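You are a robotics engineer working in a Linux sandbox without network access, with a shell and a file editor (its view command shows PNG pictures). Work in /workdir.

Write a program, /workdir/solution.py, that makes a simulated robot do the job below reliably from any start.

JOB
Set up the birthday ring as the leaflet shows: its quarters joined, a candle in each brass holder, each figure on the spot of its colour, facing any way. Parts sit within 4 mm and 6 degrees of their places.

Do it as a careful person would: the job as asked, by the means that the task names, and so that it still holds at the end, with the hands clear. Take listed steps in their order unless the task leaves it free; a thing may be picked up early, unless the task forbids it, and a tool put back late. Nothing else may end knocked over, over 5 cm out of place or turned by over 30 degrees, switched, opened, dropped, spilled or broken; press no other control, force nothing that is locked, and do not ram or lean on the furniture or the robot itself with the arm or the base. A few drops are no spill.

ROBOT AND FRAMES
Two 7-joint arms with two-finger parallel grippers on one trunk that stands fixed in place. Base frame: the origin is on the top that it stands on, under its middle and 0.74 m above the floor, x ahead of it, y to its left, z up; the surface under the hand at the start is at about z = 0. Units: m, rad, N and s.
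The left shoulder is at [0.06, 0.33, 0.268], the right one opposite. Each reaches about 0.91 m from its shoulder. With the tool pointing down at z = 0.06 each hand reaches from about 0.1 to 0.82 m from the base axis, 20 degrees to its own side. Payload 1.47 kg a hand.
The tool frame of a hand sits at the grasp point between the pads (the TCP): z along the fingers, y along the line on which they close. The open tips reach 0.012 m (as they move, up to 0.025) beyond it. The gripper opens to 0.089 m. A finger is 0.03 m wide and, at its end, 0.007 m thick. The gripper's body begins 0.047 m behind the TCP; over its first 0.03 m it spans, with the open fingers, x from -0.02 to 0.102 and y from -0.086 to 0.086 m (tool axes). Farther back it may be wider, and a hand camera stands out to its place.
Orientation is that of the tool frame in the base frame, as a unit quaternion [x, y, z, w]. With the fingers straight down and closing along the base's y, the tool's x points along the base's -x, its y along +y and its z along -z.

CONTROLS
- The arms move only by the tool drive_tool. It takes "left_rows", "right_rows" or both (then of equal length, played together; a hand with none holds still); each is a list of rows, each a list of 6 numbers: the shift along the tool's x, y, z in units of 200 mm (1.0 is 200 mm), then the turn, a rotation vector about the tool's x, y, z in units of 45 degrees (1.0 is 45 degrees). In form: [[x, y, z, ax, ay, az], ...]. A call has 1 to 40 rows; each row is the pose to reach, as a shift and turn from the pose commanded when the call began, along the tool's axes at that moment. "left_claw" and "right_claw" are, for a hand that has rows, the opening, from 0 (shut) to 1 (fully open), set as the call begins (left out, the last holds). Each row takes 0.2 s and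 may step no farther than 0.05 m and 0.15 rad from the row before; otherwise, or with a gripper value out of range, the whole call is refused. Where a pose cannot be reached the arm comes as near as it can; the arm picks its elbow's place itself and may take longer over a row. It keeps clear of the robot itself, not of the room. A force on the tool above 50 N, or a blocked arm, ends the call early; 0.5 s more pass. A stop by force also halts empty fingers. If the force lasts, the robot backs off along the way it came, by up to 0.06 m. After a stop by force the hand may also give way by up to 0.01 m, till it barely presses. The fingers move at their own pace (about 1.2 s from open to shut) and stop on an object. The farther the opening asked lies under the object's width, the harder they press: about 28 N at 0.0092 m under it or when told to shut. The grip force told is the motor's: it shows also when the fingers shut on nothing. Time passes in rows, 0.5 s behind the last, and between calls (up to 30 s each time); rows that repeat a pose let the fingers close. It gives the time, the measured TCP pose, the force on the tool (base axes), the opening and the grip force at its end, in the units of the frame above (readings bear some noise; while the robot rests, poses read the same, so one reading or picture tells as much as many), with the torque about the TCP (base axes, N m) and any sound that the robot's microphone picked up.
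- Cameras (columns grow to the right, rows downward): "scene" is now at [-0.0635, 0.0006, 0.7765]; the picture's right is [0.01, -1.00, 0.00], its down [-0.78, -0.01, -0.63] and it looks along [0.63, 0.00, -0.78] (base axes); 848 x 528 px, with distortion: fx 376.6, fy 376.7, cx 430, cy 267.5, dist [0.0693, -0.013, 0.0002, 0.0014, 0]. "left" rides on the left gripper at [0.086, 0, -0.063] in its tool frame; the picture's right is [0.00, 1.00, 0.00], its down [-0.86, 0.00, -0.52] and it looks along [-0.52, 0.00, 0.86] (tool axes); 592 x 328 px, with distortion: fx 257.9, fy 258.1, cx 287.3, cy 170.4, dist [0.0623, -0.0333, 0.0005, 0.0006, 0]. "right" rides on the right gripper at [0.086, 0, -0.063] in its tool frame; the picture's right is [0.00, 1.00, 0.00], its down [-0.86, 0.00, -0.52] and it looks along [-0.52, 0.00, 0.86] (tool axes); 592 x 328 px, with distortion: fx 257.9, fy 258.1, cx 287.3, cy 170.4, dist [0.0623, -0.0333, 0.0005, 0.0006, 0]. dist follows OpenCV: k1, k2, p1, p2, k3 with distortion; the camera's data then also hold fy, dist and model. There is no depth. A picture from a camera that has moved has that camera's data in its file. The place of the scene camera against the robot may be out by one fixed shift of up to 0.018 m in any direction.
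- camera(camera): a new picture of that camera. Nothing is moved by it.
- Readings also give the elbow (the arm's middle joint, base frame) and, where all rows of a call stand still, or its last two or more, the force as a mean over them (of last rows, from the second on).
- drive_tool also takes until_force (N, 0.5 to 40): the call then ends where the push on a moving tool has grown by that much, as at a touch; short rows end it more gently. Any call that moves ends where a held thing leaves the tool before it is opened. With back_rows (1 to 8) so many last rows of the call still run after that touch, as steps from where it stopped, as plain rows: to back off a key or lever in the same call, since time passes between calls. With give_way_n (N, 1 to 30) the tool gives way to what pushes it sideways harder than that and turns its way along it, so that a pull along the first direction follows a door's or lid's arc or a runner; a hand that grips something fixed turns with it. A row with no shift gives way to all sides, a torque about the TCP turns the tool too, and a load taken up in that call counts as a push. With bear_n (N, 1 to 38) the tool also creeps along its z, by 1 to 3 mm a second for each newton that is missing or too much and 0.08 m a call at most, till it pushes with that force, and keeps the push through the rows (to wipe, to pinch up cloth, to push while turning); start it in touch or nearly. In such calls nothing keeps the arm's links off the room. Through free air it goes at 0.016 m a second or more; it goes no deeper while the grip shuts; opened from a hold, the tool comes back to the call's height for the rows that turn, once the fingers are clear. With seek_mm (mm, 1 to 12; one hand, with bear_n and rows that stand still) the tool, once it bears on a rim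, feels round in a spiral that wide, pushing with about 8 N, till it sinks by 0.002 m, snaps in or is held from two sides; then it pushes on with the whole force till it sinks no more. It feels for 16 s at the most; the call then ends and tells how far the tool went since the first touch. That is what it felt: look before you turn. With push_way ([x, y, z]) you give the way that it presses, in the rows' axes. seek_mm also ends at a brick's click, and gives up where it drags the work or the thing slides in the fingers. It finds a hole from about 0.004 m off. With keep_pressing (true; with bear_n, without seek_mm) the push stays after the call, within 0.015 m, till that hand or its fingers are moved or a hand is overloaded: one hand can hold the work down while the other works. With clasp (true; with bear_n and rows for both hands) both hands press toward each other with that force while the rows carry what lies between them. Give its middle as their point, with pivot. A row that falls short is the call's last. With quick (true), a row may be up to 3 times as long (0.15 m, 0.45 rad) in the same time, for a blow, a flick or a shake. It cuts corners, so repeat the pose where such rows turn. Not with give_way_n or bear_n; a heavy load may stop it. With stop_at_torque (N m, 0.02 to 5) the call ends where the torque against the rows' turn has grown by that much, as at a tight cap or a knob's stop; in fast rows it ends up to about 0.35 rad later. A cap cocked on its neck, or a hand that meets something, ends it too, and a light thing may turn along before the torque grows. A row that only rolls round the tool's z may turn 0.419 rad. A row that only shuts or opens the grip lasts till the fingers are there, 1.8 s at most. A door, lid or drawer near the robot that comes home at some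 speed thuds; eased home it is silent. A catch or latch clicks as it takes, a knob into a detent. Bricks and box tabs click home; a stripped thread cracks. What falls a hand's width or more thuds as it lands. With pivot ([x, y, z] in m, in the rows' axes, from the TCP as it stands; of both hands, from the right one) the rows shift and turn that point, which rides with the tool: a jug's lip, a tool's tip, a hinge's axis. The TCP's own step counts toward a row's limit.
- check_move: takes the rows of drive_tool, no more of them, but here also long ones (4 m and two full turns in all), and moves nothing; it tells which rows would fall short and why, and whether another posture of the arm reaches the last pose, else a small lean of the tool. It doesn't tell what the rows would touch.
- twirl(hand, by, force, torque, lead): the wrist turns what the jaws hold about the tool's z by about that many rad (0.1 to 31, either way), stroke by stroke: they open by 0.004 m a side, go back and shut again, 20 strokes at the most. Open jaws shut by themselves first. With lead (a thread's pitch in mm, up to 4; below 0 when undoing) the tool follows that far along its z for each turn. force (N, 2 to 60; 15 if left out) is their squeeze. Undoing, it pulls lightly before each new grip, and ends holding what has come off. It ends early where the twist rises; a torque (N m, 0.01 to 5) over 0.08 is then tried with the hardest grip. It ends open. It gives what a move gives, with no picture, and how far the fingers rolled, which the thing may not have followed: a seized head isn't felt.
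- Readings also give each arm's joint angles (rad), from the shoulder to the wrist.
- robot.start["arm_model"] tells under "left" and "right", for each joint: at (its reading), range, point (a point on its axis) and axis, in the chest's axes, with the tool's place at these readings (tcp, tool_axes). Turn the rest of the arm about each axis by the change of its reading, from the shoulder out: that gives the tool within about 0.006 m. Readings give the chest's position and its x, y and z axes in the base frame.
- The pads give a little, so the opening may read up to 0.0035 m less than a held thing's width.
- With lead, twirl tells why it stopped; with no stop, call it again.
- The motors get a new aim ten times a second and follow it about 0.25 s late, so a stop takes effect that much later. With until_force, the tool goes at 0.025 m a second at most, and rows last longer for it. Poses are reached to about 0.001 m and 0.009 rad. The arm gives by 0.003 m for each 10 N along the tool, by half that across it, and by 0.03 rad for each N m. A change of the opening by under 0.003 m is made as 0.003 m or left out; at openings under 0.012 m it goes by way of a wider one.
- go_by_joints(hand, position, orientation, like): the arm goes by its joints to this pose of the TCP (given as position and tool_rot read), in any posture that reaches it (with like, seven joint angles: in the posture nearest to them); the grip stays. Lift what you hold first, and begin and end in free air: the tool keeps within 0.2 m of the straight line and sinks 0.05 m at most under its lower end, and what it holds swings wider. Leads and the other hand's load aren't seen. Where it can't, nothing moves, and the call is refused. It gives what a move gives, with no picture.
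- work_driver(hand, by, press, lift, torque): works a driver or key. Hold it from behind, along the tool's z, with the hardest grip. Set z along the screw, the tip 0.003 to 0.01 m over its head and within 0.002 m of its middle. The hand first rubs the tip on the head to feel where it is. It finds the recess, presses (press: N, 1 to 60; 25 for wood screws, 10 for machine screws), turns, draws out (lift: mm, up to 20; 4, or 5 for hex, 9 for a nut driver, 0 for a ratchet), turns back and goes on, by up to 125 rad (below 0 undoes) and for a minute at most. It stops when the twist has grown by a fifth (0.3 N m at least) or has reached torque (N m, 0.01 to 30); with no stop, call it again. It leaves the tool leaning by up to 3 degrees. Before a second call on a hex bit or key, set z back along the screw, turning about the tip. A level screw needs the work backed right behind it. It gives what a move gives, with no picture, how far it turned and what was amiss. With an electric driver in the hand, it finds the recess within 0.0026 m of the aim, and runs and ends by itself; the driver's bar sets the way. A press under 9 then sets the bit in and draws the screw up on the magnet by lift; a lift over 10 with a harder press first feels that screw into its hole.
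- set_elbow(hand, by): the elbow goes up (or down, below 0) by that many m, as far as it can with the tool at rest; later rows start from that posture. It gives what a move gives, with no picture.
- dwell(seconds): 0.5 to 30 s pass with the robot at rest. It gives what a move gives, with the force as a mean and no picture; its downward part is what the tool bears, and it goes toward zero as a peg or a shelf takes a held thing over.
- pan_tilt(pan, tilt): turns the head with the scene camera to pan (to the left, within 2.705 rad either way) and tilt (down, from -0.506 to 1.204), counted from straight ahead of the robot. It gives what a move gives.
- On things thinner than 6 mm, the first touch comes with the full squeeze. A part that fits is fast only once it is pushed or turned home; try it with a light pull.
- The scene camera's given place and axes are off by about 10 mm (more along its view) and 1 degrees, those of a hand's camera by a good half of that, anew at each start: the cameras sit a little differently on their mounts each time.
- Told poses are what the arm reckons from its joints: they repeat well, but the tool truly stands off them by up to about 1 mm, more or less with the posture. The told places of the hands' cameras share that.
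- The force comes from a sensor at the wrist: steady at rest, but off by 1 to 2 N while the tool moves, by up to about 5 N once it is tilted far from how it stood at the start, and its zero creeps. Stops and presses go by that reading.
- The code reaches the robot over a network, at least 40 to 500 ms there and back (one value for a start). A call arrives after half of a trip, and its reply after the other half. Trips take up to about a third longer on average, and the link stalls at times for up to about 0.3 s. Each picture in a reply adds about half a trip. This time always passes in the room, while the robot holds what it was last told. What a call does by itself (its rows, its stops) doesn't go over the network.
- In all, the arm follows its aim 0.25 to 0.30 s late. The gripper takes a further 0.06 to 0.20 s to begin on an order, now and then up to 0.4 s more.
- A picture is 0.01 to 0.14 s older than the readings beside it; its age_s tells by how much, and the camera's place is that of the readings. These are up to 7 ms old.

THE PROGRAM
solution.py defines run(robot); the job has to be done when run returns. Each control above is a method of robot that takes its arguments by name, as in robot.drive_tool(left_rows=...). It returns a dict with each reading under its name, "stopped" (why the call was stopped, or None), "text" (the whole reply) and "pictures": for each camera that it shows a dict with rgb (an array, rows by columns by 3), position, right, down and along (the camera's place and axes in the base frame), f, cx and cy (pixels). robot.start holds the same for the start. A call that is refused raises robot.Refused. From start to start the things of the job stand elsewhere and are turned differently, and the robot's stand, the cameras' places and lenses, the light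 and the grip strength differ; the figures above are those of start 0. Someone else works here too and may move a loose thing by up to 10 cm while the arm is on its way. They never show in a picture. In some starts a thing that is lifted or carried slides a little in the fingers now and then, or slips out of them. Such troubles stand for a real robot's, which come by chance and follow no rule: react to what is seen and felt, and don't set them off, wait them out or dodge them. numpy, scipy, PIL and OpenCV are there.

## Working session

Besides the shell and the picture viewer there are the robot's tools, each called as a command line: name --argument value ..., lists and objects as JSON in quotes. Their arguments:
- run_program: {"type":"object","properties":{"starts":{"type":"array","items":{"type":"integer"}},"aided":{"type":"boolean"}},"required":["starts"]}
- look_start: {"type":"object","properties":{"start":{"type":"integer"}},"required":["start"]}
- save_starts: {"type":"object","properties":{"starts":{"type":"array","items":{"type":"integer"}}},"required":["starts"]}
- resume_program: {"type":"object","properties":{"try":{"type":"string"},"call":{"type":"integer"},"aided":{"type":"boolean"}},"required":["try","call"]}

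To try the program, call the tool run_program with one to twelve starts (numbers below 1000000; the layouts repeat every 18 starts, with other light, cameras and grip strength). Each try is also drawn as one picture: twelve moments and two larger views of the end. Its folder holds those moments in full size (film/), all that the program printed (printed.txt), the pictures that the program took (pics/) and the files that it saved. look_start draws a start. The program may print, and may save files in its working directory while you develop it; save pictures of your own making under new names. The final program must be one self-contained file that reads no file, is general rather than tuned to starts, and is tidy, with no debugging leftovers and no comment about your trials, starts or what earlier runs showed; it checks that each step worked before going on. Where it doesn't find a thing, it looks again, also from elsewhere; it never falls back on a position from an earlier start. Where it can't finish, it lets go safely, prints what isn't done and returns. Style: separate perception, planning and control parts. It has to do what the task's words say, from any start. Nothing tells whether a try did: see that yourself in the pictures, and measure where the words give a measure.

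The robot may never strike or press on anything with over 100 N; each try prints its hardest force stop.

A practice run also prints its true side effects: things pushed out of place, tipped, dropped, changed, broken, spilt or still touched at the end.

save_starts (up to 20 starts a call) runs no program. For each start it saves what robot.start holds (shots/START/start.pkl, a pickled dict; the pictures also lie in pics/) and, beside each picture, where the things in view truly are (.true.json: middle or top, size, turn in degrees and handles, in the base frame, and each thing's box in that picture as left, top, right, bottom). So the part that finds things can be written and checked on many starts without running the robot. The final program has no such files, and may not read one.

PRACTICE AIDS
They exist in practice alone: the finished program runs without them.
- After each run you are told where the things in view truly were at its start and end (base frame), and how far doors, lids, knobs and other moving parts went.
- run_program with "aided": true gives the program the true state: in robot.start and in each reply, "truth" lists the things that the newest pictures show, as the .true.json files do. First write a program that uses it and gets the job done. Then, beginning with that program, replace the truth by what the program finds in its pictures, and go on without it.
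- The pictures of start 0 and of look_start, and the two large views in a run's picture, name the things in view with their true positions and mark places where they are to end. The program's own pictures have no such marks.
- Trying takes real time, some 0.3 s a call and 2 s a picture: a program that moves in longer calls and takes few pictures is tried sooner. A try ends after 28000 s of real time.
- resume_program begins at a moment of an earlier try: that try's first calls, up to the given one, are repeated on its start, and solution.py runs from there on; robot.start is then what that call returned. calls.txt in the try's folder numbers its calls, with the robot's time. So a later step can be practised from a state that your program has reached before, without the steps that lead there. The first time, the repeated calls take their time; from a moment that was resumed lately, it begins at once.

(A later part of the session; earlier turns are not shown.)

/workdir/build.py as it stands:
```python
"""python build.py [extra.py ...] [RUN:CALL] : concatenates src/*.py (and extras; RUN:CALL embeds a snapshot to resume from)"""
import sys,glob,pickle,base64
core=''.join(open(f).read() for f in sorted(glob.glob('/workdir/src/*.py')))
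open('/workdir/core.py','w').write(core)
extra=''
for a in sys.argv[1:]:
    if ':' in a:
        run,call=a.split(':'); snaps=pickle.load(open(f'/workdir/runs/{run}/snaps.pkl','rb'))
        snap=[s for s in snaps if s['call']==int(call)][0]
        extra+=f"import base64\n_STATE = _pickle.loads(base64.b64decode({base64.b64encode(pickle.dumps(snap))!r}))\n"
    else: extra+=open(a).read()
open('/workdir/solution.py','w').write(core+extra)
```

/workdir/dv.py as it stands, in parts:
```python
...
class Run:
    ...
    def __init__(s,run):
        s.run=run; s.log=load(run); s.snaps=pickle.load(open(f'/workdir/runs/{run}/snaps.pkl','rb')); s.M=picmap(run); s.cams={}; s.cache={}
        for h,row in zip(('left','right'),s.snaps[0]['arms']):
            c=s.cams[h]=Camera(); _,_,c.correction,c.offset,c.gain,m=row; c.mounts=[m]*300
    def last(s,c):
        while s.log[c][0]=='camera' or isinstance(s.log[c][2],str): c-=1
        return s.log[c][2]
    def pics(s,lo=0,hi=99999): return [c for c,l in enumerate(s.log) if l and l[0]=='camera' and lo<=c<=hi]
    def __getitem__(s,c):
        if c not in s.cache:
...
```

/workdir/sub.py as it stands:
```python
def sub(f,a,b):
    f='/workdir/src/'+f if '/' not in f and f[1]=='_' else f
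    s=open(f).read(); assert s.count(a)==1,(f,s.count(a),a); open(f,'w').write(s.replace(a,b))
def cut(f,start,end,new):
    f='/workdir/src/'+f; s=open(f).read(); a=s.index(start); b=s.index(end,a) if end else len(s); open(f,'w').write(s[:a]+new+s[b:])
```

```bash
cd /workdir; python - <<'E'
from sub import *
sub('/workdir/dv.py',"c.mounts=[m]*300\n","c.mounts=[m]*300\n        for h,c in s.cams.items():\n            for k in [k for k in s.pics() if s.log[k][1]['camera']==h][:3]: s[k]\n            c.casts=c.casts*200\n        s.cache.clear()\n")
E
sed -n '/^\[62\]/,/^\[262\]/p' runs/024_start85/log.txt | grep -v sweep | cut -c1-200
```

```text
[62] FIND 17 views 54s 
[62] MOVE blue l c1.1 (g0.7 p0.0 r0.0) w50 [0.5   0.026 0.027] az12 lean0 -> [0.483 0.112 0.027] az-140 lean0 FINAL t=77
[66]     refit blue (-0.0 -0.1 0.3)(-0.0 0.0 -0.1) 0.96
[68]     refit blue (0.2 -0.2 0.5)(0.1 -0.0 0.0) 0.96
[72]     held (-0.0 0.4 0.5)(0.3 -0.1 0.4) 0.93
[77]     held (-0.1 -0.0 0.2)(-0.4 0.2 0.1) 0.90
[79]     lower 0.7 of 0 gap 0.0508 off (1.3 -0.9)
[82]     refit blue (1.3 1.8 0.1)(-0.0 -0.2 0.1) 0.95
[82]     misfit (0.6 0.0 0.1)
[82] MOVE red r c1.4 (g0.0 p0.2 r0.1) w50 [ 0.555 -0.229  0.035] az80 lean0 -> [ 0.459 -0.026  0.026] az120 lean0 FINAL t=144
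[87]     refit red (-0.2 0.2 0.4)(0.2 0.4 0.0) 0.96
[89]     refit red (-0.1 0.3 -0.2)(-0.2 -0.0 0.1) 0.95
[93]     held (-0.3 -0.4 0.4)(0.1 -0.1 -0.4) 0.93
[96]     refit blue unseen
[98]     held (0.0 0.1 0.1)(0.4 0.0 -0.1) 0.90
[98]     refit blue unseen
[100]     lower 0.1 of 20 gap 0.0511 off (-1.1 1.1)
[103]     refit blue (0.3 -0.1 0.3)(-0.1 -0.2 0.2) 0.82
[103]     refit red (-0.7 0.7 0.8)(0.2 -0.0 -0.1) 0.95
[103]     misfit (0.6 0.9 0.3)
[103] MOVE holder l c1.1 (g0.0 p0.0 r0.0) w21 [0.663 0.074 0.042] az-28 lean1 -> [0.38  0.12  0.041] az-30 lean0 tilt0 t=182
[109]     refit holder (0.0 -0.3 -0.0)(0.8 0.3 -0.0) 0.87
[111]     refit holder (-0.1 -0.0 -0.1)(0.0 0.0 0.0) 0.86
[115]     held (0.3 0.1 0.2)(-0.0 -0.7 -0.0) 0.74
[120]     held (-0.2 -0.0 0.1)(-0.0 -0.7 -0.0) 0.85
[122]     lower 0.1 of 0 gap 0.0206 off (-0.2 0.7)
[125]     refit holder (0.6 0.2 -0.0)(-0.0 -0.0 0.0) 0.84
[125] MOVE green r c3.3 (g0.0 p0.6 r0.3) w50 [ 0.652 -0.242  0.035] az80 lean10 -> [0.65  0.08  0.026] az-60 lean10 FINAL t=249
[130]     refit green (0.0 0.6 1.5)(0.1 -0.1 -0.0) 0.95
[132]     refit green (-0.4 -0.2 -1.3)(-0.0 0.0 0.1) 0.95
[136]     held (0.0 -0.6 -0.4)(-0.1 -0.1 -0.7) 0.86
[140]     refit blue (-1.2 1.5 -0.8)(0.0 -0.1 0.2) 0.94
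[142]     held (-0.1 0.1 0.0)(0.1 -0.0 -0.0) 0.90
[142]     refit blue (-2.4 0.2 -0.0)(0.0 -0.0 0.3) 0.90
[144]     !! draw off at 18.9 False (0.0 0.0 0.0) (0.2 -0.4 -0.8)
[144]     lower 18.9 of 20 gap 0.0514 off (-2.0 -1.2)
[146]     held (-0.1 0.1 -0.1)(-0.2 -1.0 0.1) 0.92
[146]     refit blue (0.8 -0.1 0.2)(-0.0 0.0 -0.1) 0.92
[149]     !! stopped in row 2 (right hand): it sank and bears again, or is held from two sides; the commanded pose is now the measured one
[149]     press seek_mm (2.4 1.4 -6.5) 2.9deg F(0.0 -0.9 0.9)
[150]     press give_way_n (1.2 -0.3 -2.3) 1.6deg F(-0.5 -1.8 3.7)
[150]     !! draw off at 11.1 False (0.0 0.0 0.0) (-0.5 -1.8 3.7)
[150]     lower 11.1 of 20 gap 0.0511 off (1.3 0.2)
[152]     held (-0.1 0.1 -0.2)(-0.2 -2.8 -0.0) 0.91
[152]     refit blue (0.8 -0.3 0.4)(-0.0 0.0 -0.0) 0.90
[154]     held (-0.1 0.1 -0.0)(-0.2 -0.2 0.1) 0.92
[154]     refit blue (-0.3 -0.4 -0.3)(-0.0 -0.0 0.1) 0.91
[156]     !! draw off at 19.6 False (0.0 0.0 0.0) (0.1 -0.4 -0.3)
[156]     lower 19.6 of 20 gap 0.0511 off (-1.3 -1.2)
[158]     held (-0.0 0.0 -0.0)(0.1 -0.2 -0.0) 0.93
[158]     refit blue (-0.1 0.5 -0.1)(0.0 0.2 0.1) 0.90
[161]     !! stopped in row 2 (right hand): it sank and bears again, or is held from two sides; the commanded pose is now the measured one
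[161]     press seek_mm (0.5 -2.0 -10.5) 1.5deg F(-0.8 -0.6 1.5)
[162]     press give_way_n (0.3 -0.3 0.0) 0.2deg F(1.2 0.1 3.6)
[162]     !! draw off at 9.4 False (0.0 0.0 0.0) (1.2 0.1 3.6)
[162]     lower 9.4 of 20 gap 0.0511 off (-0.8 -3.4)
[164]     held (-0.1 0.1 -0.2)(0.5 -4.9 0.2) 0.89
[164]     refit blue (-1.5 1.0 -0.1)(-0.1 -0.1 1.2) 0.91
Trouble: the green has shifted too far in the fingers.
[165]     !! draw back right [0.649 0.084 0.057] az-60 lean6
[170]     held (-0.1 -0.0 -0.0)(-0.4 -0.2 0.0) 0.90
[172]     lower -0.1 of 0 gap 0.0511 off (1.1 0.2)
[175]     refit green (-0.3 0.2 0.0)(0.0 -0.2 -0.0) 0.94
[185]     refit blue (2.3 -0.3 0.9)(0.2 -0.1 -0.3) 0.94
[185]     refit tree (-0.1 0.9 0.2)(-0.5 -0.1 0.4) 0.89
[185]     misfit (395.9 9.5 88.9)
[185] MOVE green r c2.5 (g0.7 p0.2 r0.5) w50 [ 0.612 -0.181  0.036] az20 lean0 -> [0.657 0.071 0.027] az-69 lean0 FINAL t=349
[189]     refit green (0.2 -0.1 0.3)(-0.1 0.1 -0.0) 0.95
[191]     refit green (-0.3 0.0 0.0)(-0.1 0.1 0.2) 0.94
[195]     held (0.0 -0.5 0.5)(-0.1 0.3 -0.6) 0.88
[199]     refit blue (-1.9 1.2 -0.7)(-0.1 0.1 0.3) 0.92
[201]     held (-0.2 0.1 -0.0)(0.1 -0.3 0.2) 0.87
[201]     refit blue (-0.4 -0.5 -0.0)(0.0 0.1 0.0) 0.88
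[203]     lower 0.8 of 20 gap 0.0508 off (0.3 -1.7)
[206]     refit blue (0.4 -0.1 0.3)(-0.0 -0.1 1.3) 0.91
[206]     refit green (-0.8 0.7 0.6)(0.1 0.1 0.0) 0.92
[206]     misfit (1.3 0.0 1.4)
[206] MOVE green l c1.1 (g0.0 p0.1 r0.1) w50 [0.647 0.091 0.027] az-58 lean0 -> [0.647 0.093 0.027] az-57 lean0 FINAL t=387
[213]     refit green (-0.2 -1.0 -0.2)(-0.1 0.0 -0.1) 0.94
[215]     refit green (0.2 -0.2 0.5)(-0.1 -0.1 0.0) 0.94
[219]     held (0.1 -0.1 0.5)(0.5 0.0 -0.5) 0.92
[222]     refit blue (-0.5 0.5 -0.4)(-0.0 0.0 0.1) 0.93
[224]     held (0.0 -0.1 -0.0)(0.0 0.0 0.0) 0.93
[224]     refit blue (-0.6 -0.4 -0.1)(0.0 0.0 0.0) 0.88
[226]     lower 0.7 of 20 gap 0.0511 off (0.9 0.3)
[229]     refit blue (0.3 -0.1 0.6)(0.0 -0.0 0.0) 0.90
[229]     refit green (-0.1 1.3 0.7)(-0.1 -0.0 -0.0) 0.92
[229]     misfit (0.6 0.4 0.2)
[229] MOVE yellow r c1.3 (g0.0 p0.2 r0.1) w50 [ 0.459 -0.212  0.036] az-100 lean0 -> [ 0.611 -0.06   0.027] az33 lean0 FINAL t=427
[234]     refit yellow (0.2 -0.1 0.6)(-0.1 0.1 -0.0) 0.79
[236]     refit yellow (-0.5 0.0 -0.0)(0.1 -0.0 -0.1) 0.76
[240]     held (-0.1 0.2 0.5)(-0.6 0.4 -0.0) 0.74
[244]     refit red (0.9 -0.1 0.2)(0.1 -0.2 -0.3) 0.92
[244]     refit green unseen
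[246]     held (-0.1 -0.2 0.3)(0.1 0.3 0.2) 0.76
[246]     refit red (-1.4 0.1 -0.5)(-0.1 0.1 0.1) 0.89
[246]     refit green (0.1 0.4 0.0)(0.0 0.0 0.1) 0.68
[248]     !! draw off at 19.2 False (0.0 0.0 0.0) (0.7 -0.5 -0.1)
[248]     lower 19.2 of 20 gap 0.0511 off (0.2 0.1)
[250]     held (-0.0 -0.0 0.1)(0.0 -0.0 -0.0) 0.77
[250]     refit red (0.3 0.2 0.1)(-0.0 0.0 0.4) 0.89
[250]     refit green (-0.6 -0.1 -0.1)(0.0 -0.0 -0.1) 0.74
[253]     press seek_mm (1.6 -0.8 -18.3) 0.7deg F(0.5 -1.7 3.6)
[253]     lower -1.5 of 20 gap 0.0511 off (1.7 -0.3)
[256]     refit red (1.2 -0.8 -0.1)(0.1 -0.1 2.0) 0.91
[256]     refit green (-2.2 0.0 -0.2)(0.1 -0.1 0.8) 0.87
[256]     refit yellow (-0.3 0.5 0.0)(0.3 -0.2 0.0) 0.87
[256]     misfit (0.7 0.6 0.3)
[256] MOVE holder r c0.1 (g0.0 p0.0 r0.1) w21 [0.38  0.12  0.041] az60 lean0 -> [ 0.461 -0.028  0.047] az33 lean0 FINAL t=489
[259]     refit blue (-2.9 -0.7 0.3)(0.1 0.1 0.7) 0.94
[259]     refit holder (-0.3 0.5 -0.0)(-0.2 -0.0 0.0) 0.86
[261]     refit holder (0.1 0.0 -0.1)(-0.1 0.0 0.0) 0.88
[265]     held (-0.3 -0.3 0.2)(0.0 -0.9 -0.0) 0.80
[269]     held (-0.1 0.1 0.1)(0.1 -0.2 0.0) 0.75
[269]     refit red (0.0 -0.6 -0.5)(0.0 0.1 -0.1) 0.96
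[271]     press give_way_n (-0.2 -0.9 -16.5) 0.8deg F(0.8 -0.3 3.4)
[271]     lower -0.1 of 14 gap 0.0203 off (0.2 0.2)
[274]     refit red (0.8 0.5 0.1)(-0.0 0.0 0.3) 0.95
[274]     refit holder (-0.7 -0.1 -0.0)(-0.4 -0.0 0.0) 0.80
[274]     misfit (0.4 -0.0 0.1)
[274] MOVE holder l c2.3 (g0.6 p0.4 r0.2) w21 [0.718 0.27  0.043] az-6 lean9 -> [0.498 0.121 0.049] az-26 lean10 FINAL t=525
[280]     refit holder (-0.2 0.1 -0.0)(-0.3 -1.1 -0.0) 0.61
[282]     refit holder (0.3 -0.3 -0.1)(0.0 0.1 0.0) 0.85
[286]     held (0.0 -0.1 0.1)(-0.6 -0.7 0.0) 0.74
[290]     held (0.0 -0.1 0.0)(0.2 -0.5 0.2) 0.82
[290]     refit blue (0.4 -0.4 -0.0)(0.0 -0.2 -0.1) 0.93
[292]     press give_way_n (-2.7 0.3 -15.9) 0.3deg F(-0.5 -0.1 5.0)
[292]     lower 0.9 of 14 gap 0.0206 off (0.4 0.7)
[295]     refit blue (-0.0 -0.1 -0.3)(-0.0 0.1 0.2) 0.93
[295]     refit holder (0.2 0.7 -0.0)(-0.2 -0.2 -0.0) 0.69
[295]     misfit (0.1 0.0 0.0)
[295] MOVE holder l c1.2 (g0.0 p0.9 r0.3) w21 [0.671 0.255 0.048] az-8 lean1 -> [0.644 0.093 0.048] az18 lean0 FINAL t=567
[298]     refit holder (0.4 -0.3 -0.0)(-0.3 -0.4 0.0) 0.86
[300]     refit holder (0.0 0.2 -0.0)(-0.0 0.0 0.0) 0.84
[304]     held (0.2 -0.1 0.1)(0.2 -0.3 -0.0) 0.75
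[308]     held (-0.3 -0.0 0.1)(0.1 -0.8 0.0) 0.84
[308]     refit green (-0.0 -0.1 -0.1)(-0.1 -0.2 -0.0) 0.90
[310]     press give_way_n (-0.0 0.1 -17.0) 0.6deg F(-0.8 -0.2 5.2)
[310]     lower 1.5 of 14 gap 0.0206 off (-0.0 -0.1)
[313]     refit green (0.6 -0.1 0.0)(-0.0 0.1 -0.0) 0.90
[313]     refit holder (-0.6 0.1 -0.0)(0.2 0.4 0.0) 0.86
[313]     misfit (0.5 0.0 0.0)
[313] MOVE holder l c2.1 (g0.6 p1.0 r0.2) w21 [0.677 0.316 0.049] az-6 lean9 -> [ 0.619 -0.063  0.05 ] az-41 lean10 FINAL t=602
[315]     refit holder (0.2 -0.2 -0.0)(0.1 -0.9 0.0) 0.83
[317]     refit holder (-0.0 0.1 -0.0)(0.0 0.0 -0.0) 0.82
[321]     held (0.5 -0.1 0.2)(-0.4 -0.5 0.1) 0.75
[325]     held (0.0 -0.0 0.1)(0.2 -0.6 0.1) 0.72
[325]     refit yellow (-0.9 -1.2 -0.4)(-0.1 0.1 0.0) 0.62
[327]     press give_way_n (-2.5 -0.1 -16.2) 0.2deg F(-0.6 0.5 4.7)
[327]     lower 1.4 of 14 gap 0.0206 off (1.5 0.6)
[330]     refit yellow (0.1 -0.1 -0.3)(-0.0 0.1 0.1) 0.67
[330]     refit holder (-0.1 1.2 -0.0)(-0.1 0.1 0.0) 0.56
[330]     misfit (0.5 -0.0 0.0)
[330] MOVE star l c0.2 (g0.0 p0.0 r0.0) w12 [0.522 0.317 0.062] az-90 lean0 -> [0.443 0.025 0.061] az-41 lean0 FINAL t=646
[334]     refit star (-0.7 0.3 0.0)(-0.3 0.2 0.1) 0.60
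[336]     refit star LOST
[336]     gone [('star', array([0.522, 0.318, 0.039]))]
Trouble: the star is not where it was.
[346]     refit house (-0.5 0.1 -0.1)(0.8 -0.9 0.2) 0.69
[346]     refit four (-0.1 0.1 -0.6)(-0.3 0.2 -0.4) 0.84
[346]     refit fish (-0.2 0.2 -0.4)(-0.0 0.1 0.2) 0.78
[346]     refit candle (-0.0 0.1 -0.0)(0.1 -0.1 -0.0) 0.58
[346]     refit candle (-0.0 0.1 -0.3)(0.2 -0.3 -0.0) 0.59
[346]     refit candle (-0.4 0.1 -0.6)(-0.1 0.2 -0.0) 0.60
[346] FIND 4 views 3s star:0.59@[0.522 0.317 0.039]/0
[346] MOVE star l c0.2 (g0.0 p0.0 r0.0) w12 [0.522 0.317 0.062] az90 lean0 -> [0.443 0.025 0.061] az-41 lean0 FINAL t=671
[349]     refit star (0.2 -0.3 0.1)(-0.2 -0.0 -0.0) 0.73
[351]     refit star LOST
[351]     gone [('star', array([0.523, 0.317, 0.039]))]
Trouble: the star is not where it was.
[361]     refit house (0.0 -0.2 -0.0)(-0.2 -0.0 0.1) 0.67
[361]     refit four (0.0 -0.1 -0.5)(-0.0 -0.1 -0.2) 0.83
[361]     refit fish (0.0 -0.2 -0.1)(-0.1 0.2 -0.1) 0.76
[361]     refit candle (0.3 -0.1 0.2)(-0.0 -0.0 -0.0) 0.57
[361]     refit candle (0.2 -0.1 0.1)(-0.0 -0.0 -0.0) 0.59
[361]     refit candle (0.2 -0.2 0.3)(0.0 -0.1 0.0) 0.56
[361] FIND 4 views 3s star:0.60@[0.523 0.317 0.039]/0
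[361] MOVE star l c2.0 (g1.5 p0.5 r0.0) w39 [0.523 0.317 0.069] az-0 lean0 -> [0.443 0.025 0.068] az-41 lean0 FINAL t=697
[364]     refit star (-0.0 -0.3 0.0)(-0.2 -0.1 0.4) 0.76
[366]     refit star LOST
[366]     gone [('star', array([0.522, 0.317, 0.039]))]
Trouble: the star is not where it was.
[376]     refit house (-0.1 0.1 -0.5)(0.4 0.2 -0.5) 0.63
[376]     refit four (-0.0 -0.0 -0.7)(0.5 0.1 -0.1) 0.82
[376]     refit fish (-0.1 -0.0 -0.4)(0.1 0.1 -0.0) 0.74
[376]     refit candle (-0.1 -0.2 -0.3)(-0.1 0.1 0.0) 0.53
[376]     refit candle (-0.2 -0.2 0.1)(-0.2 0.1 -0.0) 0.54
[376]     refit candle (-0.2 -0.0 -0.4)(-0.1 0.1 -0.0) 0.51
[376] FIND 4 views 3s star:0.52
[409] FIND 14 views 2s star:0.76@[0.523 0.317 0.039]/0
[409] MOVE star l c2.5 (g0.0 p0.0 r0.0) w12 [0.523 0.317 0.062] az-90 lean0 -> [0.444 0.026 0.062] az-42 lean0 FINAL t=776
[413]     refit star (-0.4 -0.1 0.1)(-0.0 0.0 0.4) 0.60
[415]     refit star LOST
[415]     gone [('star', array([0.522, 0.317, 0.039]))]
Trouble: the star is not where it was.
[425]     refit house (0.1 -0.2 -0.6)(-0.5 0.0 0.5) 0.64
[425]     refit four (0.0 -0.1 -0.4)(-0.7 -0.2 0.6) 0.82
[425]     refit fish (0.0 0.1 -0.2)(-0.0 -0.1 -0.1) 0.71
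[425]     refit candle (-0.0 0.1 0.1)(0.1 -0.1 -0.0) 0.50
[425]     refit candle (-0.0 0.1 0.2)(0.1 -0.1 0.0) 0.49
[425]     refit candle (0.1 0.1 0.5)(0.1 -0.1 -0.0) 0.46
[425] FIND 4 views 3s star:0.48
[456] FIND 14 views 2s star:0.78@[0.523 0.317 0.039]/0
[456] MOVE star l c2.5 (g0.0 p0.0 r0.0) w12 [0.522 0.317 0.062] az90 lean0 -> [0.444 0.026 0.062] az-42 lean0 FINAL t=850
[460]     refit star (-0.1 -0.6 -0.0)(-0.0 0.6 -0.3) 0.72
[462]     refit star LOST
[462]     gone [('star', array([0.523, 0.317, 0.039]))]
Trouble: the star is not where it was.
[472]     refit house (-0.2 0.2 -0.3)(0.1 0.2 0.2) 0.67
[472]     refit four (-0.0 0.2 -0.6)(0.2 0.2 -0.4) 0.83
[472]     refit fish (-0.1 0.1 -0.3)(-0.2 0.0 0.0) 0.73
[472]     refit candle (-0.1 0.1 0.1)(0.0 0.0 0.0) 0.53
[472]     refit candle (-0.0 0.1 -0.3)(0.0 -0.0 -0.0) 0.52
[472]     refit candle (-0.1 0.1 -0.2)(0.0 -0.0 0.0) 0.50
[472] FIND 4 views 2s star:0.25
[504] FIND 14 views 2s star:0.76@[0.522 0.317 0.039]/0
[504] MOVE star r c2.2 (g0.0 p0.0 r0.0) w12 [0.522 0.311 0.06 ] az90 lean30 -> [0.44  0.022 0.061] az48 lean30 FINAL t=924
[509]     refit star (-0.8 0.3 0.1)(-0.1 0.0 -0.3) 0.84
[511]     refit star (-0.1 -0.2 0.2)(-0.1 -0.1 0.2) 0.62
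[515]     held (0.1 -0.3 -0.2)(0.0 -0.1 -0.3) 0.67
[521]     held (-12.3 0.2 21.5)(-0.2 0.2 0.3) 0.71
[521]     refit red (-0.8 0.2 0.4)(0.1 0.0 0.3) 0.94
[523]     press give_way_n (-19.9 -0.4 -39.3) 0.0deg F(-0.1 -0.6 0.3)
[523]     lower -22.7 of 14 gap 0.0119 off (-12.2 0.6)
[526]     refit red (-0.2 -0.3 -0.2)(-0.1 0.0 0.2) 0.92
[526]     refit star (-0.1 0.8 0.1)(0.1 0.1 -0.0) 0.74
[526]     misfit (0.4 0.1 0.0)
[526] MOVE tree l c0.9 (g0.0 p0.0 r0.0) w12 [0.662 0.156 0.056] az-65 lean0 -> [0.546 0.142 0.062] az-26 lean0 FINAL t=967
[532]     refit tree (-0.2 -0.9 0.1)(0.2 -0.3 0.0) 0.83
[534]     refit tree (-0.1 -0.7 0.3)(-0.1 0.1 0.2) 0.82
[538]     held (0.3 -0.1 -0.2)(0.1 0.0 0.1) 0.50
[542]     held (0.2 0.0 -0.4)(-0.0 -0.3 -0.1) 0.59
[542]     refit blue (-0.4 0.6 -0.2)(0.1 0.0 -0.0) 0.93
[544]     press give_way_n (0.3 0.2 -14.5) 0.2deg F(-0.4 0.6 4.9)
[544]     lower 2.3 of 14 gap 0.0115 off (0.2 0.6)
[547]     refit blue (-0.6 0.3 -0.5)(-0.1 0.1 0.5) 0.92
[547]     refit tree (-1.0 1.0 0.0)(0.2 -0.2 -1.4) 0.67
[547]     misfit (1.0 0.0 0.1)
[547] MOVE lighthouse l c0.9 (g0.0 p0.9 r0.0) w12 [0.715 0.391 0.056] az25 lean1 -> [0.454 0.081 0.061] az-26 lean0 FINAL t=1010
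[549]     refit lighthouse (0.2 -0.7 0.0)(-0.3 0.5 0.6) 0.83
[551]     refit lighthouse (-0.1 0.7 -0.1)(0.2 0.1 0.0) 0.78
[555]     held (0.8 0.2 0.2)(-0.0 -1.0 -0.1) 0.61
[560]     held (0.0 -0.2 -0.0)(-0.1 0.1 -0.0) 0.71
[560]     refit blue (0.3 -0.5 0.6)(0.1 0.0 -0.3) 0.93
[562]     press give_way_n (0.2 0.1 -15.9) 0.2deg F(-0.4 0.3 5.2)
[562]     lower 1.4 of 14 gap 0.0115 off (-0.7 0.7)
[565]     refit blue (0.2 0.2 -0.1)(-0.1 0.0 -0.0) 0.94
[565]     refit lighthouse (-0.1 0.6 0.0)(0.3 -0.1 -0.4) 0.65
[565]     misfit (1.1 0.0 0.0)
[565] MOVE candle l c0.5 (g0.0 p0.1 r0.0) w12 [0.448 0.379 0.071] az13 lean0 -> [0.671 0.317 0.073] az-0 lean0 tilt0 t=1045
[567]     refit candle (0.2 -0.2 -0.0)(0.2 0.1 -0.0) 0.89
Trouble: something is in the way above the candle.
[578]     refit boat (-0.2 -0.0 -0.3)(0.1 -0.2 1.7) 0.82
[578]     refit fish (0.3 0.1 -0.3)(-0.1 -0.6 -0.2) 0.87
[578]     refit candle (0.0 -0.1 0.3)(0.1 -0.2 -0.0) 0.86
[578]     refit candle (0.1 0.1 0.3)(-0.1 -0.0 -0.0) 0.88
[578]     refit candle (0.1 0.4 0.4)(0.2 -0.2 -0.0) 0.88
[578] MOVE candle l c0.5 (g0.0 p0.0 r0.0) w12 [0.449 0.379 0.072] az-17 lean0 -> [0.671 0.317 0.073] az-0 lean0 tilt0 t=1068
[581]     refit candle (-0.8 -0.3 0.0)(-0.0 0.4 0.0) 0.90
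Trouble: something is in the way above the candle.
[592]     refit boat (0.2 -0.0 -0.1)(-0.0 0.1 -0.0) 0.81
[592]     refit fish (-0.1 -0.0 -0.1)(-0.2 0.3 -0.1) 0.87
[592]     refit candle (0.3 0.3 0.2)(0.0 0.1 0.0) 0.86
[592]     refit candle (-0.0 0.1 -0.8)(-0.1 0.1 -0.0) 0.89
[592]     refit candle (0.7 0.3 -0.1)(-0.1 -0.1 -0.0) 0.88
[592] MOVE candle l c0.5 (g0.0 p0.0 r0.0) w12 [0.449 0.379 0.071] az-47 lean0 -> [0.671 0.317 0.073] az-0 lean0 tilt0 t=1093
[596]     refit candle (-0.6 0.4 0.0)(0.3 -0.0 -0.0) 0.88
[598]     refit candle (-0.3 0.1 -0.0)(-0.3 -0.2 -0.0) 0.86
[602]     held (-0.4 0.0 -0.1)(-0.1 0.1 0.0) 0.77
[607]     held (-0.6 0.1 -0.3)(0.1 0.3 -0.0) 0.77
[609]     press give_way_n (-0.8 -0.1 -19.0) 0.2deg F(0.1 0.3 5.0)
[609]     lower -1.4 of 14 gap 0.0119 off (-1.0 0.6)
[612]     refit candle (2.9 0.0 -0.0)(0.1 0.2 0.0) 0.82
[612] MOVE boat l c4.4 (g2.3 p0.9 r0.0) w40 [0.404 0.412 0.049] az-92 lean20 -> [0.606 0.124 0.055] az-57 lean20 FINAL t=1134
[616]     refit boat (-0.2 0.4 0.0)(-0.4 0.0 0.3) 0.82
[618]     refit boat (-0.4 -0.5 0.0)(-0.0 -0.0 -0.2) 0.80
[622]     held (-0.1 -0.1 -0.0)(0.1 0.2 -0.0) 0.71
[627]     held (0.1 -0.0 -0.0)(-0.0 -0.1 0.0) 0.69
[627]     refit green (0.3 -1.1 1.3)(-0.0 -0.1 -0.1) 0.88
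[629]     press give_way_n (5.8 0.2 -16.3) 0.3deg F(0.3 -0.2 4.3)
[629]     lower 0.2 of 14 gap 0.0399 off (0.0 0.8)
[632]     refit green (0.7 -0.3 -0.2)(-0.0 -0.1 -0.1) 0.88
[632]     refit boat (-0.2 1.1 0.1)(-0.2 -0.1 0.2) 0.83
[632]     misfit (1.1 0.2 0.1)
[632] MOVE four l c0.8 (g0.0 p0.0 r0.0) w12 [0.522 0.254 0.062] az-91 lean9 -> [ 0.649 -0.017  0.062] az-161 lean10 FINAL t=1173
[636]     refit four (-0.2 -0.6 0.1)(0.9 -0.3 0.6) 0.86
[638]     refit four (-0.1 -0.1 0.3)(0.1 -0.2 -0.1) 0.60
[642]     held (0.5 -0.0 0.1)(0.1 -0.0 -0.2) 0.42
[647]     held (0.0 -0.1 -0.2)(-0.0 -0.0 0.4) 0.66
[647]     refit yellow (0.4 -0.6 -1.6)(0.1 -0.2 -0.1) 0.60
[649]     press give_way_n (2.1 -0.6 -14.7) 0.6deg F(-1.1 1.2 5.9)
[649]     lower 2.2 of 14 gap 0.0115 off (1.3 -1.5)
[652]     refit yellow (1.6 -0.4 -0.9)(-0.1 0.1 -0.4) 0.49
[652]     refit four (2.8 2.8 0.1)(0.1 0.2 0.5) 0.79
[652]     misfit (1.9 0.1 0.1)
[652] MOVE heart l c0.2 (g0.0 p0.0 r0.0) w12 [0.522 0.193 0.062] az-90 lean0 -> [ 0.504 -0.066  0.062] az-41 lean0 FINAL t=1212
[655]     refit heart (-0.2 0.5 0.1)(0.2 -0.1 -0.3) 0.84
[657]     refit heart (-0.3 0.0 0.2)(-0.1 -0.0 -0.5) 0.82
[661]     held (0.1 -0.2 -0.0)(0.3 1.1 0.4) 0.65
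[665]     held (0.0 0.1 0.1)(-0.2 0.3 -0.1) 0.65
[665]     refit red (0.4 -0.6 1.3)(-0.1 -0.1 -0.1) 0.89
[667]     press give_way_n (1.4 -0.2 -16.0) 0.3deg F(-0.8 1.0 5.3)
[667]     lower 0.8 of 14 gap 0.0115 off (0.4 0.9)
[670]     refit red (-0.8 0.9 -0.7)(0.0 -0.0 -0.1) 0.93
[670]     refit heart (0.0 1.4 0.1)(-0.0 -0.3 0.5) 0.77
[670]     misfit (0.5 0.1 0.1)
[670] MOVE fish l c1.3 (g0.0 p0.0 r0.9) w12 [0.523 0.38  0.062] az-90 lean0 -> [0.663 0.038 0.063] az-27 lean0 FINAL t=1248
[673]     refit fish LOST
[673]     gone [('fish', array([0.523, 0.38 , 0.033]))]
Trouble: the fish is not where it was.
[683]     refit house (0.1 -0.2 0.2)(-0.1 0.2 -0.2) 0.69
[683]     refit candle (0.1 -0.2 0.5)(0.2 -0.0 -0.0) 0.58
[683] FIND 4 views 2s fish:0.72@[0.523 0.379 0.032]/0
[683] MOVE fish l c1.7 (g0.6 p0.1 r0.0) w12 [0.523 0.366 0.058] az90 lean20 -> [0.651 0.044 0.058] az-27 lean20 FINAL t=1266
[686]     refit fish (0.3 0.2 -0.1)(0.1 0.0 -0.1) 0.85
[688]     refit fish (-0.3 0.1 -0.1)(0.1 0.0 -0.0) 0.56
[692]     held (0.2 -0.1 0.1)(0.4 0.3 0.1) 0.61
[697]     held (-1.2 -0.0 8.7)(-0.3 -13.2 0.3) 0.55
[697]     refit green (0.2 -0.4 0.0)(0.1 -0.0 0.3) 0.93
[699]     held (-2.0 -0.2 -1.3)(0.4 0.1 0.2) 0.54
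[699]     refit green (0.5 -0.2 -0.2)(-0.0 0.0 -0.2) 0.90
[701]     press give_way_n (-6.9 -0.9 -13.1) 0.9deg F(-0.3 1.2 5.1)
[701]     lower 3.4 of 14 gap 0.0115 off (2.5 0.5)
[704]     refit green (0.3 0.1 -0.4)(0.1 0.0 0.2) 0.91
[704]     refit fish LOST
[704]     gone [('fish', array([0.665, 0.036, 0.033]))]
Trouble: the fish is not where it was.
[714]     refit green (-0.4 0.3 -0.1)(-0.2 0.3 0.1) 0.93
[714]     refit yellow (-0.8 -0.0 -0.9)(-0.4 -0.3 0.2) 0.69
[714]     refit boat (0.3 -1.1 1.3)(-0.5 -0.8 0.2) 0.79
[714]     refit four (-0.8 -0.7 0.6)(0.4 1.6 0.9) 0.79
[714]     refit holder (-0.1 0.2 1.5)(0.1 0.7 -0.0) 0.84
[714]     refit holder (0.4 -0.6 0.5)(-0.9 1.1 -0.0) 0.62
[714] FIND 4 views 3s fish:0.45
[747] FIND 14 views 5s fish:0.31
[756]     refit green (0.4 0.4 0.5)(-0.6 0.1 -0.1) 0.93
[756]     refit yellow (-0.4 0.3 -0.5)(0.3 0.3 -0.0) 0.73
[756]     refit boat (0.4 -0.1 0.1)(0.6 0.4 0.0) 0.81
[756]     refit four (-0.1 -0.2 -0.2)(-0.1 -0.1 -0.2) 0.80
[756]     refit holder (0.2 0.2 -0.3)(0.7 -0.5 -0.0) 0.90
[756]     refit holder (0.0 0.1 -0.1)(0.3 -0.6 0.0) 0.57
[756] FIND 4 views 3s fish:0.41
[787] FIND 14 views 5s fish:0.17
[787] MOVE house l c4.0 (g1.8 p0.9 r0.0) w37 [0.574 0.412 0.059] az-68 lean20 -> [ 0.564 -0.073  0.065] az48 lean20 FINAL t=1434
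[791]     refit house LOST
[791]     gone [('house', array([0.573, 0.418, 0.031]))]
Trouble: the house is not where it was.
[803] FIND 4 views 2s house:0.76@[0.572 0.418 0.03 ]/1 fish:0.00
[803] MOVE house l c5.3 (g0.0 p1.6 r0.0) w12 [0.564 0.415 0.052] az23 lean51 -> [ 0.56  -0.068  0.058] az-87 lean50 FINAL t=1463
[809]     refit house LOST
[809]     gone [('house', array([0.572, 0.418, 0.031]))]
Trouble: the house is not where it was.
[825] FIND 4 views 2s house:0.73@[0.572 0.418 0.03 ]/0 fish:0.05
[825] MOVE house l c5.7 (g0.9 p1.7 r0.0) w12 [0.555 0.411 0.051] az-157 lean40 -> [ 0.569 -0.06   0.058] az63 lean40 FINAL t=1495
[832]     refit house LOST
[832]     gone [('house', array([0.572, 0.418, 0.031]))]
Trouble: the house is not where it was.
[847] FIND 4 views 2s house:0.74@[0.573 0.418 0.03 ]/0 fish:0.00
[847] MOVE house l c5.2 (g1.5 p0.1 r0.0) w37 [0.575 0.413 0.053] az-67 lean30 -> [ 0.555 -0.079  0.059] az-162 lean30 FINAL t=1528
[851]     refit house LOST
[851]     gone [('house', array([0.573, 0.418, 0.031]))]
Trouble: the house is not where it was.
[864] FIND 4 views 2s house:0.76@[0.572 0.418 0.03 ]/1 fish:0.00
[864] MOVE house l c5.8 (g1.8 p1.2 r0.0) w37 [0.576 0.408 0.056] az113 lean40 -> [ 0.551 -0.072  0.063] az-27 lean40 FINAL t=1554
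[869]     refit house (0.1 0.2 0.0)(-0.3 0.6 -0.0) 0.87
[871]     refit house (0.1 0.0 0.1)(0.1 0.1 -0.2) 0.68
[875]     held (0.4 -0.2 0.4)(0.1 0.1 -0.0) 0.35
[880]     held None
Trouble: the house does not sit in the fingers as it should.
[884]     held None
[886]     lower 1.3 of 0 gap 0.0381 off (1.6 0.6)
[889]     refit house (-0.3 1.1 0.0)(-0.2 -0.1 0.1) 0.74
[899]     refit red (0.0 -0.5 0.4)(0.2 -0.7 0.0) 0.87
[899]     refit yellow (-0.5 -0.5 -0.7)(0.0 0.2 -0.1) 0.51
[899]     refit house (0.4 0.2 -0.4)(-0.0 0.3 0.3) 0.67
[899]     refit heart (1.1 -0.7 1.1)(-0.8 0.6 0.0) 0.76
[899]     refit holder (0.0 0.5 1.1)(0.5 0.6 0.0) 0.80
[899]     refit holder (-0.3 0.2 0.3)(-0.3 2.0 0.0) 0.51
[899] FIND 4 views 1s fish:0.12
[899]     misfit (101.9 2.8 0.4)
[899] MOVE house r c0.9 (g0.0 p0.0 r0.0) w12 [ 0.561 -0.18   0.065] az45 lean0 -> [ 0.56  -0.078  0.062] az33 lean0 FINAL t=1615
[904]     refit house (0.7 1.1 0.0)(-0.1 -0.3 -0.2) 0.81
[906]     refit house (-0.2 -0.2 0.1)(0.1 -0.1 -0.1) 0.78
[910]     held (-0.0 -0.2 -0.1)(0.1 -0.5 -0.4) 0.78
[914]     held (-0.0 -0.1 -0.0)(-0.1 -0.2 0.2) 0.83
[914]     refit red (-1.4 0.3 -1.5)(0.1 -0.0 0.2) 0.94
[914]     refit yellow (0.4 1.4 1.4)(0.7 0.6 0.4) 0.68
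[916]     press give_way_n (-1.2 -0.6 -17.5) 0.4deg F(-0.1 -0.5 4.4)
[916]     lower 0.1 of 14 gap 0.0115 off (-0.5 0.6)
[919]     refit yellow (0.1 -0.4 1.3)(-0.0 0.1 0.1) 0.63
[919]     refit house (0.1 0.8 0.1)(-0.1 -0.4 -0.2) 0.77
[919]     misfit (0.2 0.1 0.1)
[919] MOVE candle r c0.0 (g0.0 p0.0 r0.0) w12 [0.448 0.193 0.071] az51 lean0 -> [0.492 0.124 0.087] az48 lean0 FINAL t=1656
[921]     refit candle (-0.7 -0.0 0.0)(-0.2 -0.1 0.0) 0.88
[923]     refit candle (-0.8 -1.0 0.0)(-0.6 0.5 -0.0) 0.89
[927]     held (0.1 0.0 -0.0)(0.4 -0.0 0.0) 0.79
[931]     held (0.4 -0.2 0.0)(-0.4 0.2 0.0) 0.81
[931]     refit yellow (-1.0 -0.1 -2.1)(0.1 -0.1 -0.4) 0.62
[931]     refit holder (0.3 -0.2 -0.0)(0.2 -0.2 0.0) 0.78
[933]     press give_way_n (-0.1 0.3 -18.9) 0.4deg F(-0.1 -1.1 4.9)
[933]     lower -0.9 of 14 gap 0.0119 off (0.3 1.0)
[936]     refit holder (-0.1 0.1 -0.0)(-0.1 0.1 0.0) 0.63
[936]     refit candle (0.1 1.2 -0.0)(0.6 -0.6 0.0) 0.80
[936]     misfit (1.6 -0.0 0.5)
[936] MOVE candle r c0.4 (g0.0 p0.0 r0.0) w12 [0.447 0.254 0.072] az55 lean10 -> [ 0.46  -0.029  0.088] az34 lean10 FINAL t=1690
[938]     refit candle (-1.0 0.3 -0.0)(-0.0 -0.1 -0.0) 0.85
[940]     refit candle (-0.3 -0.5 0.0)(-0.3 0.4 -0.0) 0.84
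[944]     held (0.1 0.1 0.0)(0.3 -0.0 0.1) 0.67
[949]     held (-0.1 -0.0 -0.0)(0.2 -0.1 0.0) 0.77
[949]     refit holder (-0.3 0.0 -0.0)(-0.1 -0.0 0.0) 0.81
[951]     press give_way_n (-2.2 -0.1 -15.6) 0.3deg F(-0.1 -0.9 4.9)
[951]     lower 1.1 of 14 gap 0.0115 off (0.5 -0.2)
[954]     refit holder (-0.0 0.1 0.0)(0.1 -0.1 0.0) 0.69
[954]     refit candle (-0.0 0.2 -0.0)(0.4 -0.2 -0.0) 0.79
[954]     misfit (1.0 -0.0 0.6)
[954] MOVE candle l c0.8 (g0.0 p0.0 r0.0) w12 [0.449 0.317 0.071] az-8 lean0 -> [0.646 0.092 0.088] az-27 lean0 FINAL t=1723
[959]     refit candle (-0.3 0.2 -0.0)(-0.0 -0.1 -0.0) 0.88
[961]     refit candle LOST
[961]     gone [('candle', array([0.448, 0.317, 0.049]))]
Trouble: the candle is not where it was.
[971] FIND 4 views 2s fish:0.05 candle:0.86@[0.448 0.317 0.049]/0
[971] MOVE candle l c0.1 (g0.0 p0.0 r0.0) w12 [0.448 0.317 0.071] az19 lean0 -> [0.646 0.092 0.088] az-27 lean0 FINAL t=1753
[974]     refit candle (0.1 -0.1 -0.0)(0.4 -0.1 0.0) 0.87
[976]     refit candle LOST
[976]     gone [('candle', array([0.449, 0.317, 0.049]))]
Trouble: the candle is not where it was.
[986] FIND 4 views 2s fish:0.05 candle:0.85@[0.448 0.317 0.049]/0
[986] MOVE candle l c0.1 (g0.0 p0.0 r0.0) w12 [0.448 0.317 0.071] az-44 lean0 -> [0.646 0.092 0.088] az-27 lean0 FINAL t=1781
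[989]     refit candle (-0.6 0.3 0.0)(0.1 -0.3 -0.0) 0.86
[991]     refit candle LOST
[991]     gone [('candle', array([0.448, 0.317, 0.049]))]
Trouble: the candle is not where it was.
[1001] FIND 4 views 2s fish:0.05 candle:0.86@[0.448 0.317 0.049]/0
[1001] MOVE candle l c0.1 (g0.0 p0.0 r0.0) w12 [0.448 0.317 0.071] az52 lean0 -> [0.646 0.092 0.088] az-27 lean0 FINAL t=1809
[1004]     refit candle (0.1 -0.3 -0.0)(0.1 -0.2 -0.0) 0.86
[1006]     refit candle (-0.3 -0.3 0.0)(-0.3 0.3 0.0) 0.75
[1010]     held None
Trouble: the fingers did not close on the candle as they should.
[1021]     refit candle (0.0 0.2 -0.1)(0.1 -0.0 -0.0) 0.85
[1021] FIND 4 views 2s fish:0.11
[1021]     misfit (299.5 -17.2 0.1)
[1021] MOVE candle l c0.2 (g0.0 p0.0 r0.0) w12 [0.449 0.317 0.071] az-83 lean0 -> [0.646 0.092 0.088] az-27 lean0 FINAL t=1842
[1024]     refit candle (-0.4 0.3 -0.0)(-0.2 -0.2 -0.0) 0.72
[1026]     refit candle (-0.1 0.4 -0.0)(0.0 0.1 0.0) 0.65
[1030]     held (0.1 0.1 0.1)(0.3 0.1 -0.0) 0.63
[1035]     held (-0.4 -0.0 -0.0)(-0.1 -0.1 -0.0) 0.75
[1035]     refit holder (-0.4 0.4 -0.0)(-0.1 0.1 0.0) 0.87
[1037]     press give_way_n (-0.3 0.1 -18.2) 0.3deg F(-0.8 1.4 5.2)
[1037]     lower -0.5 of 14 gap 0.0119 off (-0.3 0.5)
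[1040]     refit holder (0.3 -0.2 -0.0)(0.1 -0.0 -0.0) 0.76
[1040]     refit candle (0.6 0.1 -0.0)(-0.3 -0.5 -0.0) 0.70
[1040]     misfit (0.4 -0.0 0.4)
[1040] MOVE candle l c0.4 (g0.0 p0.0 r0.0) w12 [0.671 0.316 0.073] az-0 lean10 -> [ 0.612 -0.059  0.088] az-42 lean10 FINAL t=1881
[1042]     refit candle (-0.2 -0.1 -0.0)(0.0 -0.1 -0.0) 0.78
[1044]     refit candle (0.2 0.2 -0.0)(0.1 -0.2 -0.0) 0.77
[1048]     held (0.3 0.1 0.1)(0.2 -0.1 0.0) 0.67
[1052]     held (-0.4 -0.0 0.2)(-0.2 -1.8 -0.0) 0.58
[1052]     refit holder (0.2 0.2 -0.0)(0.1 -0.2 -0.0) 0.51
[1054]     press give_way_n (-2.3 -0.8 -14.7) 0.2deg F(-0.1 0.3 4.5)
[1054]     lower 2.1 of 14 gap 0.0119 off (1.6 0.4)
[1057]     refit holder unseen
[1057]     refit candle (-0.2 1.0 0.0)(0.4 -0.4 -0.0) 0.59
[1057]     misfit (0.6 -0.0 0.5)
[1057] INSPECT
[1071]     refit blue (-0.2 0.6 0.6)(0.6 0.0 0.1) 0.92
[1071]     refit red (0.5 1.0 0.2)(0.1 -0.2 -0.0) 0.93
[1071]     refit green (0.0 0.6 0.2)(-0.0 -0.2 0.0) 0.91
[1071]     refit yellow (0.9 0.2 1.1)(-0.5 -0.5 0.0) 0.63
[1071]     refit star (0.3 0.2 1.6)(0.0 0.1 -0.2) 0.80
[1071]     refit boat (0.0 0.1 -0.2)(-0.0 0.2 -0.1) 0.80
[1071]     refit tree (0.6 -0.0 1.3)(-1.0 -0.3 0.7) 0.79
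[1071]     refit lighthouse (0.4 0.0 1.6)(-0.3 0.6 0.3) 0.74
[1071]     refit house (0.4 -0.3 0.9)(-0.1 0.4 0.5) 0.79
[1071]     refit four (-0.0 0.3 0.5)(0.0 0.0 0.1) 0.79
[1071]     refit heart (-0.2 0.1 0.0)(0.8 -0.5 -0.2) 0.86
[1071]     refit holder (-0.2 0.5 1.4)(0.7 0.4 0.0) 0.82
[1071]     refit holder (0.3 0.3 0.8)(0.3 -0.1 -0.0) 0.73
[1071]     refit holder (0.5 0.1 1.4)(0.4 -0.1 0.0) 0.90
[1071]     refit holder (0.6 -0.3 0.3)(0.9 -0.4 0.0) 0.59
[1071]     refit candle (-0.7 0.4 -0.3)(-1.2 0.4 -0.0) 0.84
[1071]     refit candle (0.1 0.0 -1.0)(-1.2 -0.6 -0.0) 0.86
[1071]     refit candle (0.2 0.4 -0.5)(-0.2 0.5 0.0) 0.82
[1071]     refit candle (0.3 0.1 0.1)(-0.8 0.8 -0.0) 0.76
[1071] FIND 5 views 3s fish:0.18
[1079]     refit green (0.1 0.2 -0.4)(-0.2 0.0 -0.0) 0.93
[1079]     refit yellow (0.1 0.1 -0.3)(0.2 0.0 0.0) 0.67
[1079]     refit boat (-0.2 -0.4 0.5)(0.3 0.1 0.1) 0.80
[1079]     refit four (0.1 -0.0 -0.6)(-0.2 -0.3 0.0) 0.81
[1079]     refit holder (-0.0 -0.0 -0.1)(0.9 -0.4 0.0) 0.90
[1079]     refit holder (-0.1 0.2 0.2)(-0.9 1.7 0.0) 0.52
[1079]     refit candle (0.2 0.4 -0.0)(-0.8 0.3 -0.0) 0.79
[1079] FIND 4 views 3s fish:0.59@[ 0.607 -0.004  0.028]/180
[1079]     ring blue(0.8 1.1 0.6) red(0.8 -0.4 0.3) gree(0.5 0.5 0.4) yell(0.5 0.2 0.4) star(0.1 1.6 0.2) boat(0.6 1.9 0.4) tree(0.1 1.3 1.3) ligh(1.1 1.5 0.1) hous(0.2 0.9 0.3) four(0.2 0.5 1.1) hear
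Not in place: fish.
1082 calls, 352 pictures, 3073s real, cpu 203s
```

```bash
cd /workdir; cp -r src bak/src10; python build.py rec.py; python -c "import solution"
```

```text
(no output)
```

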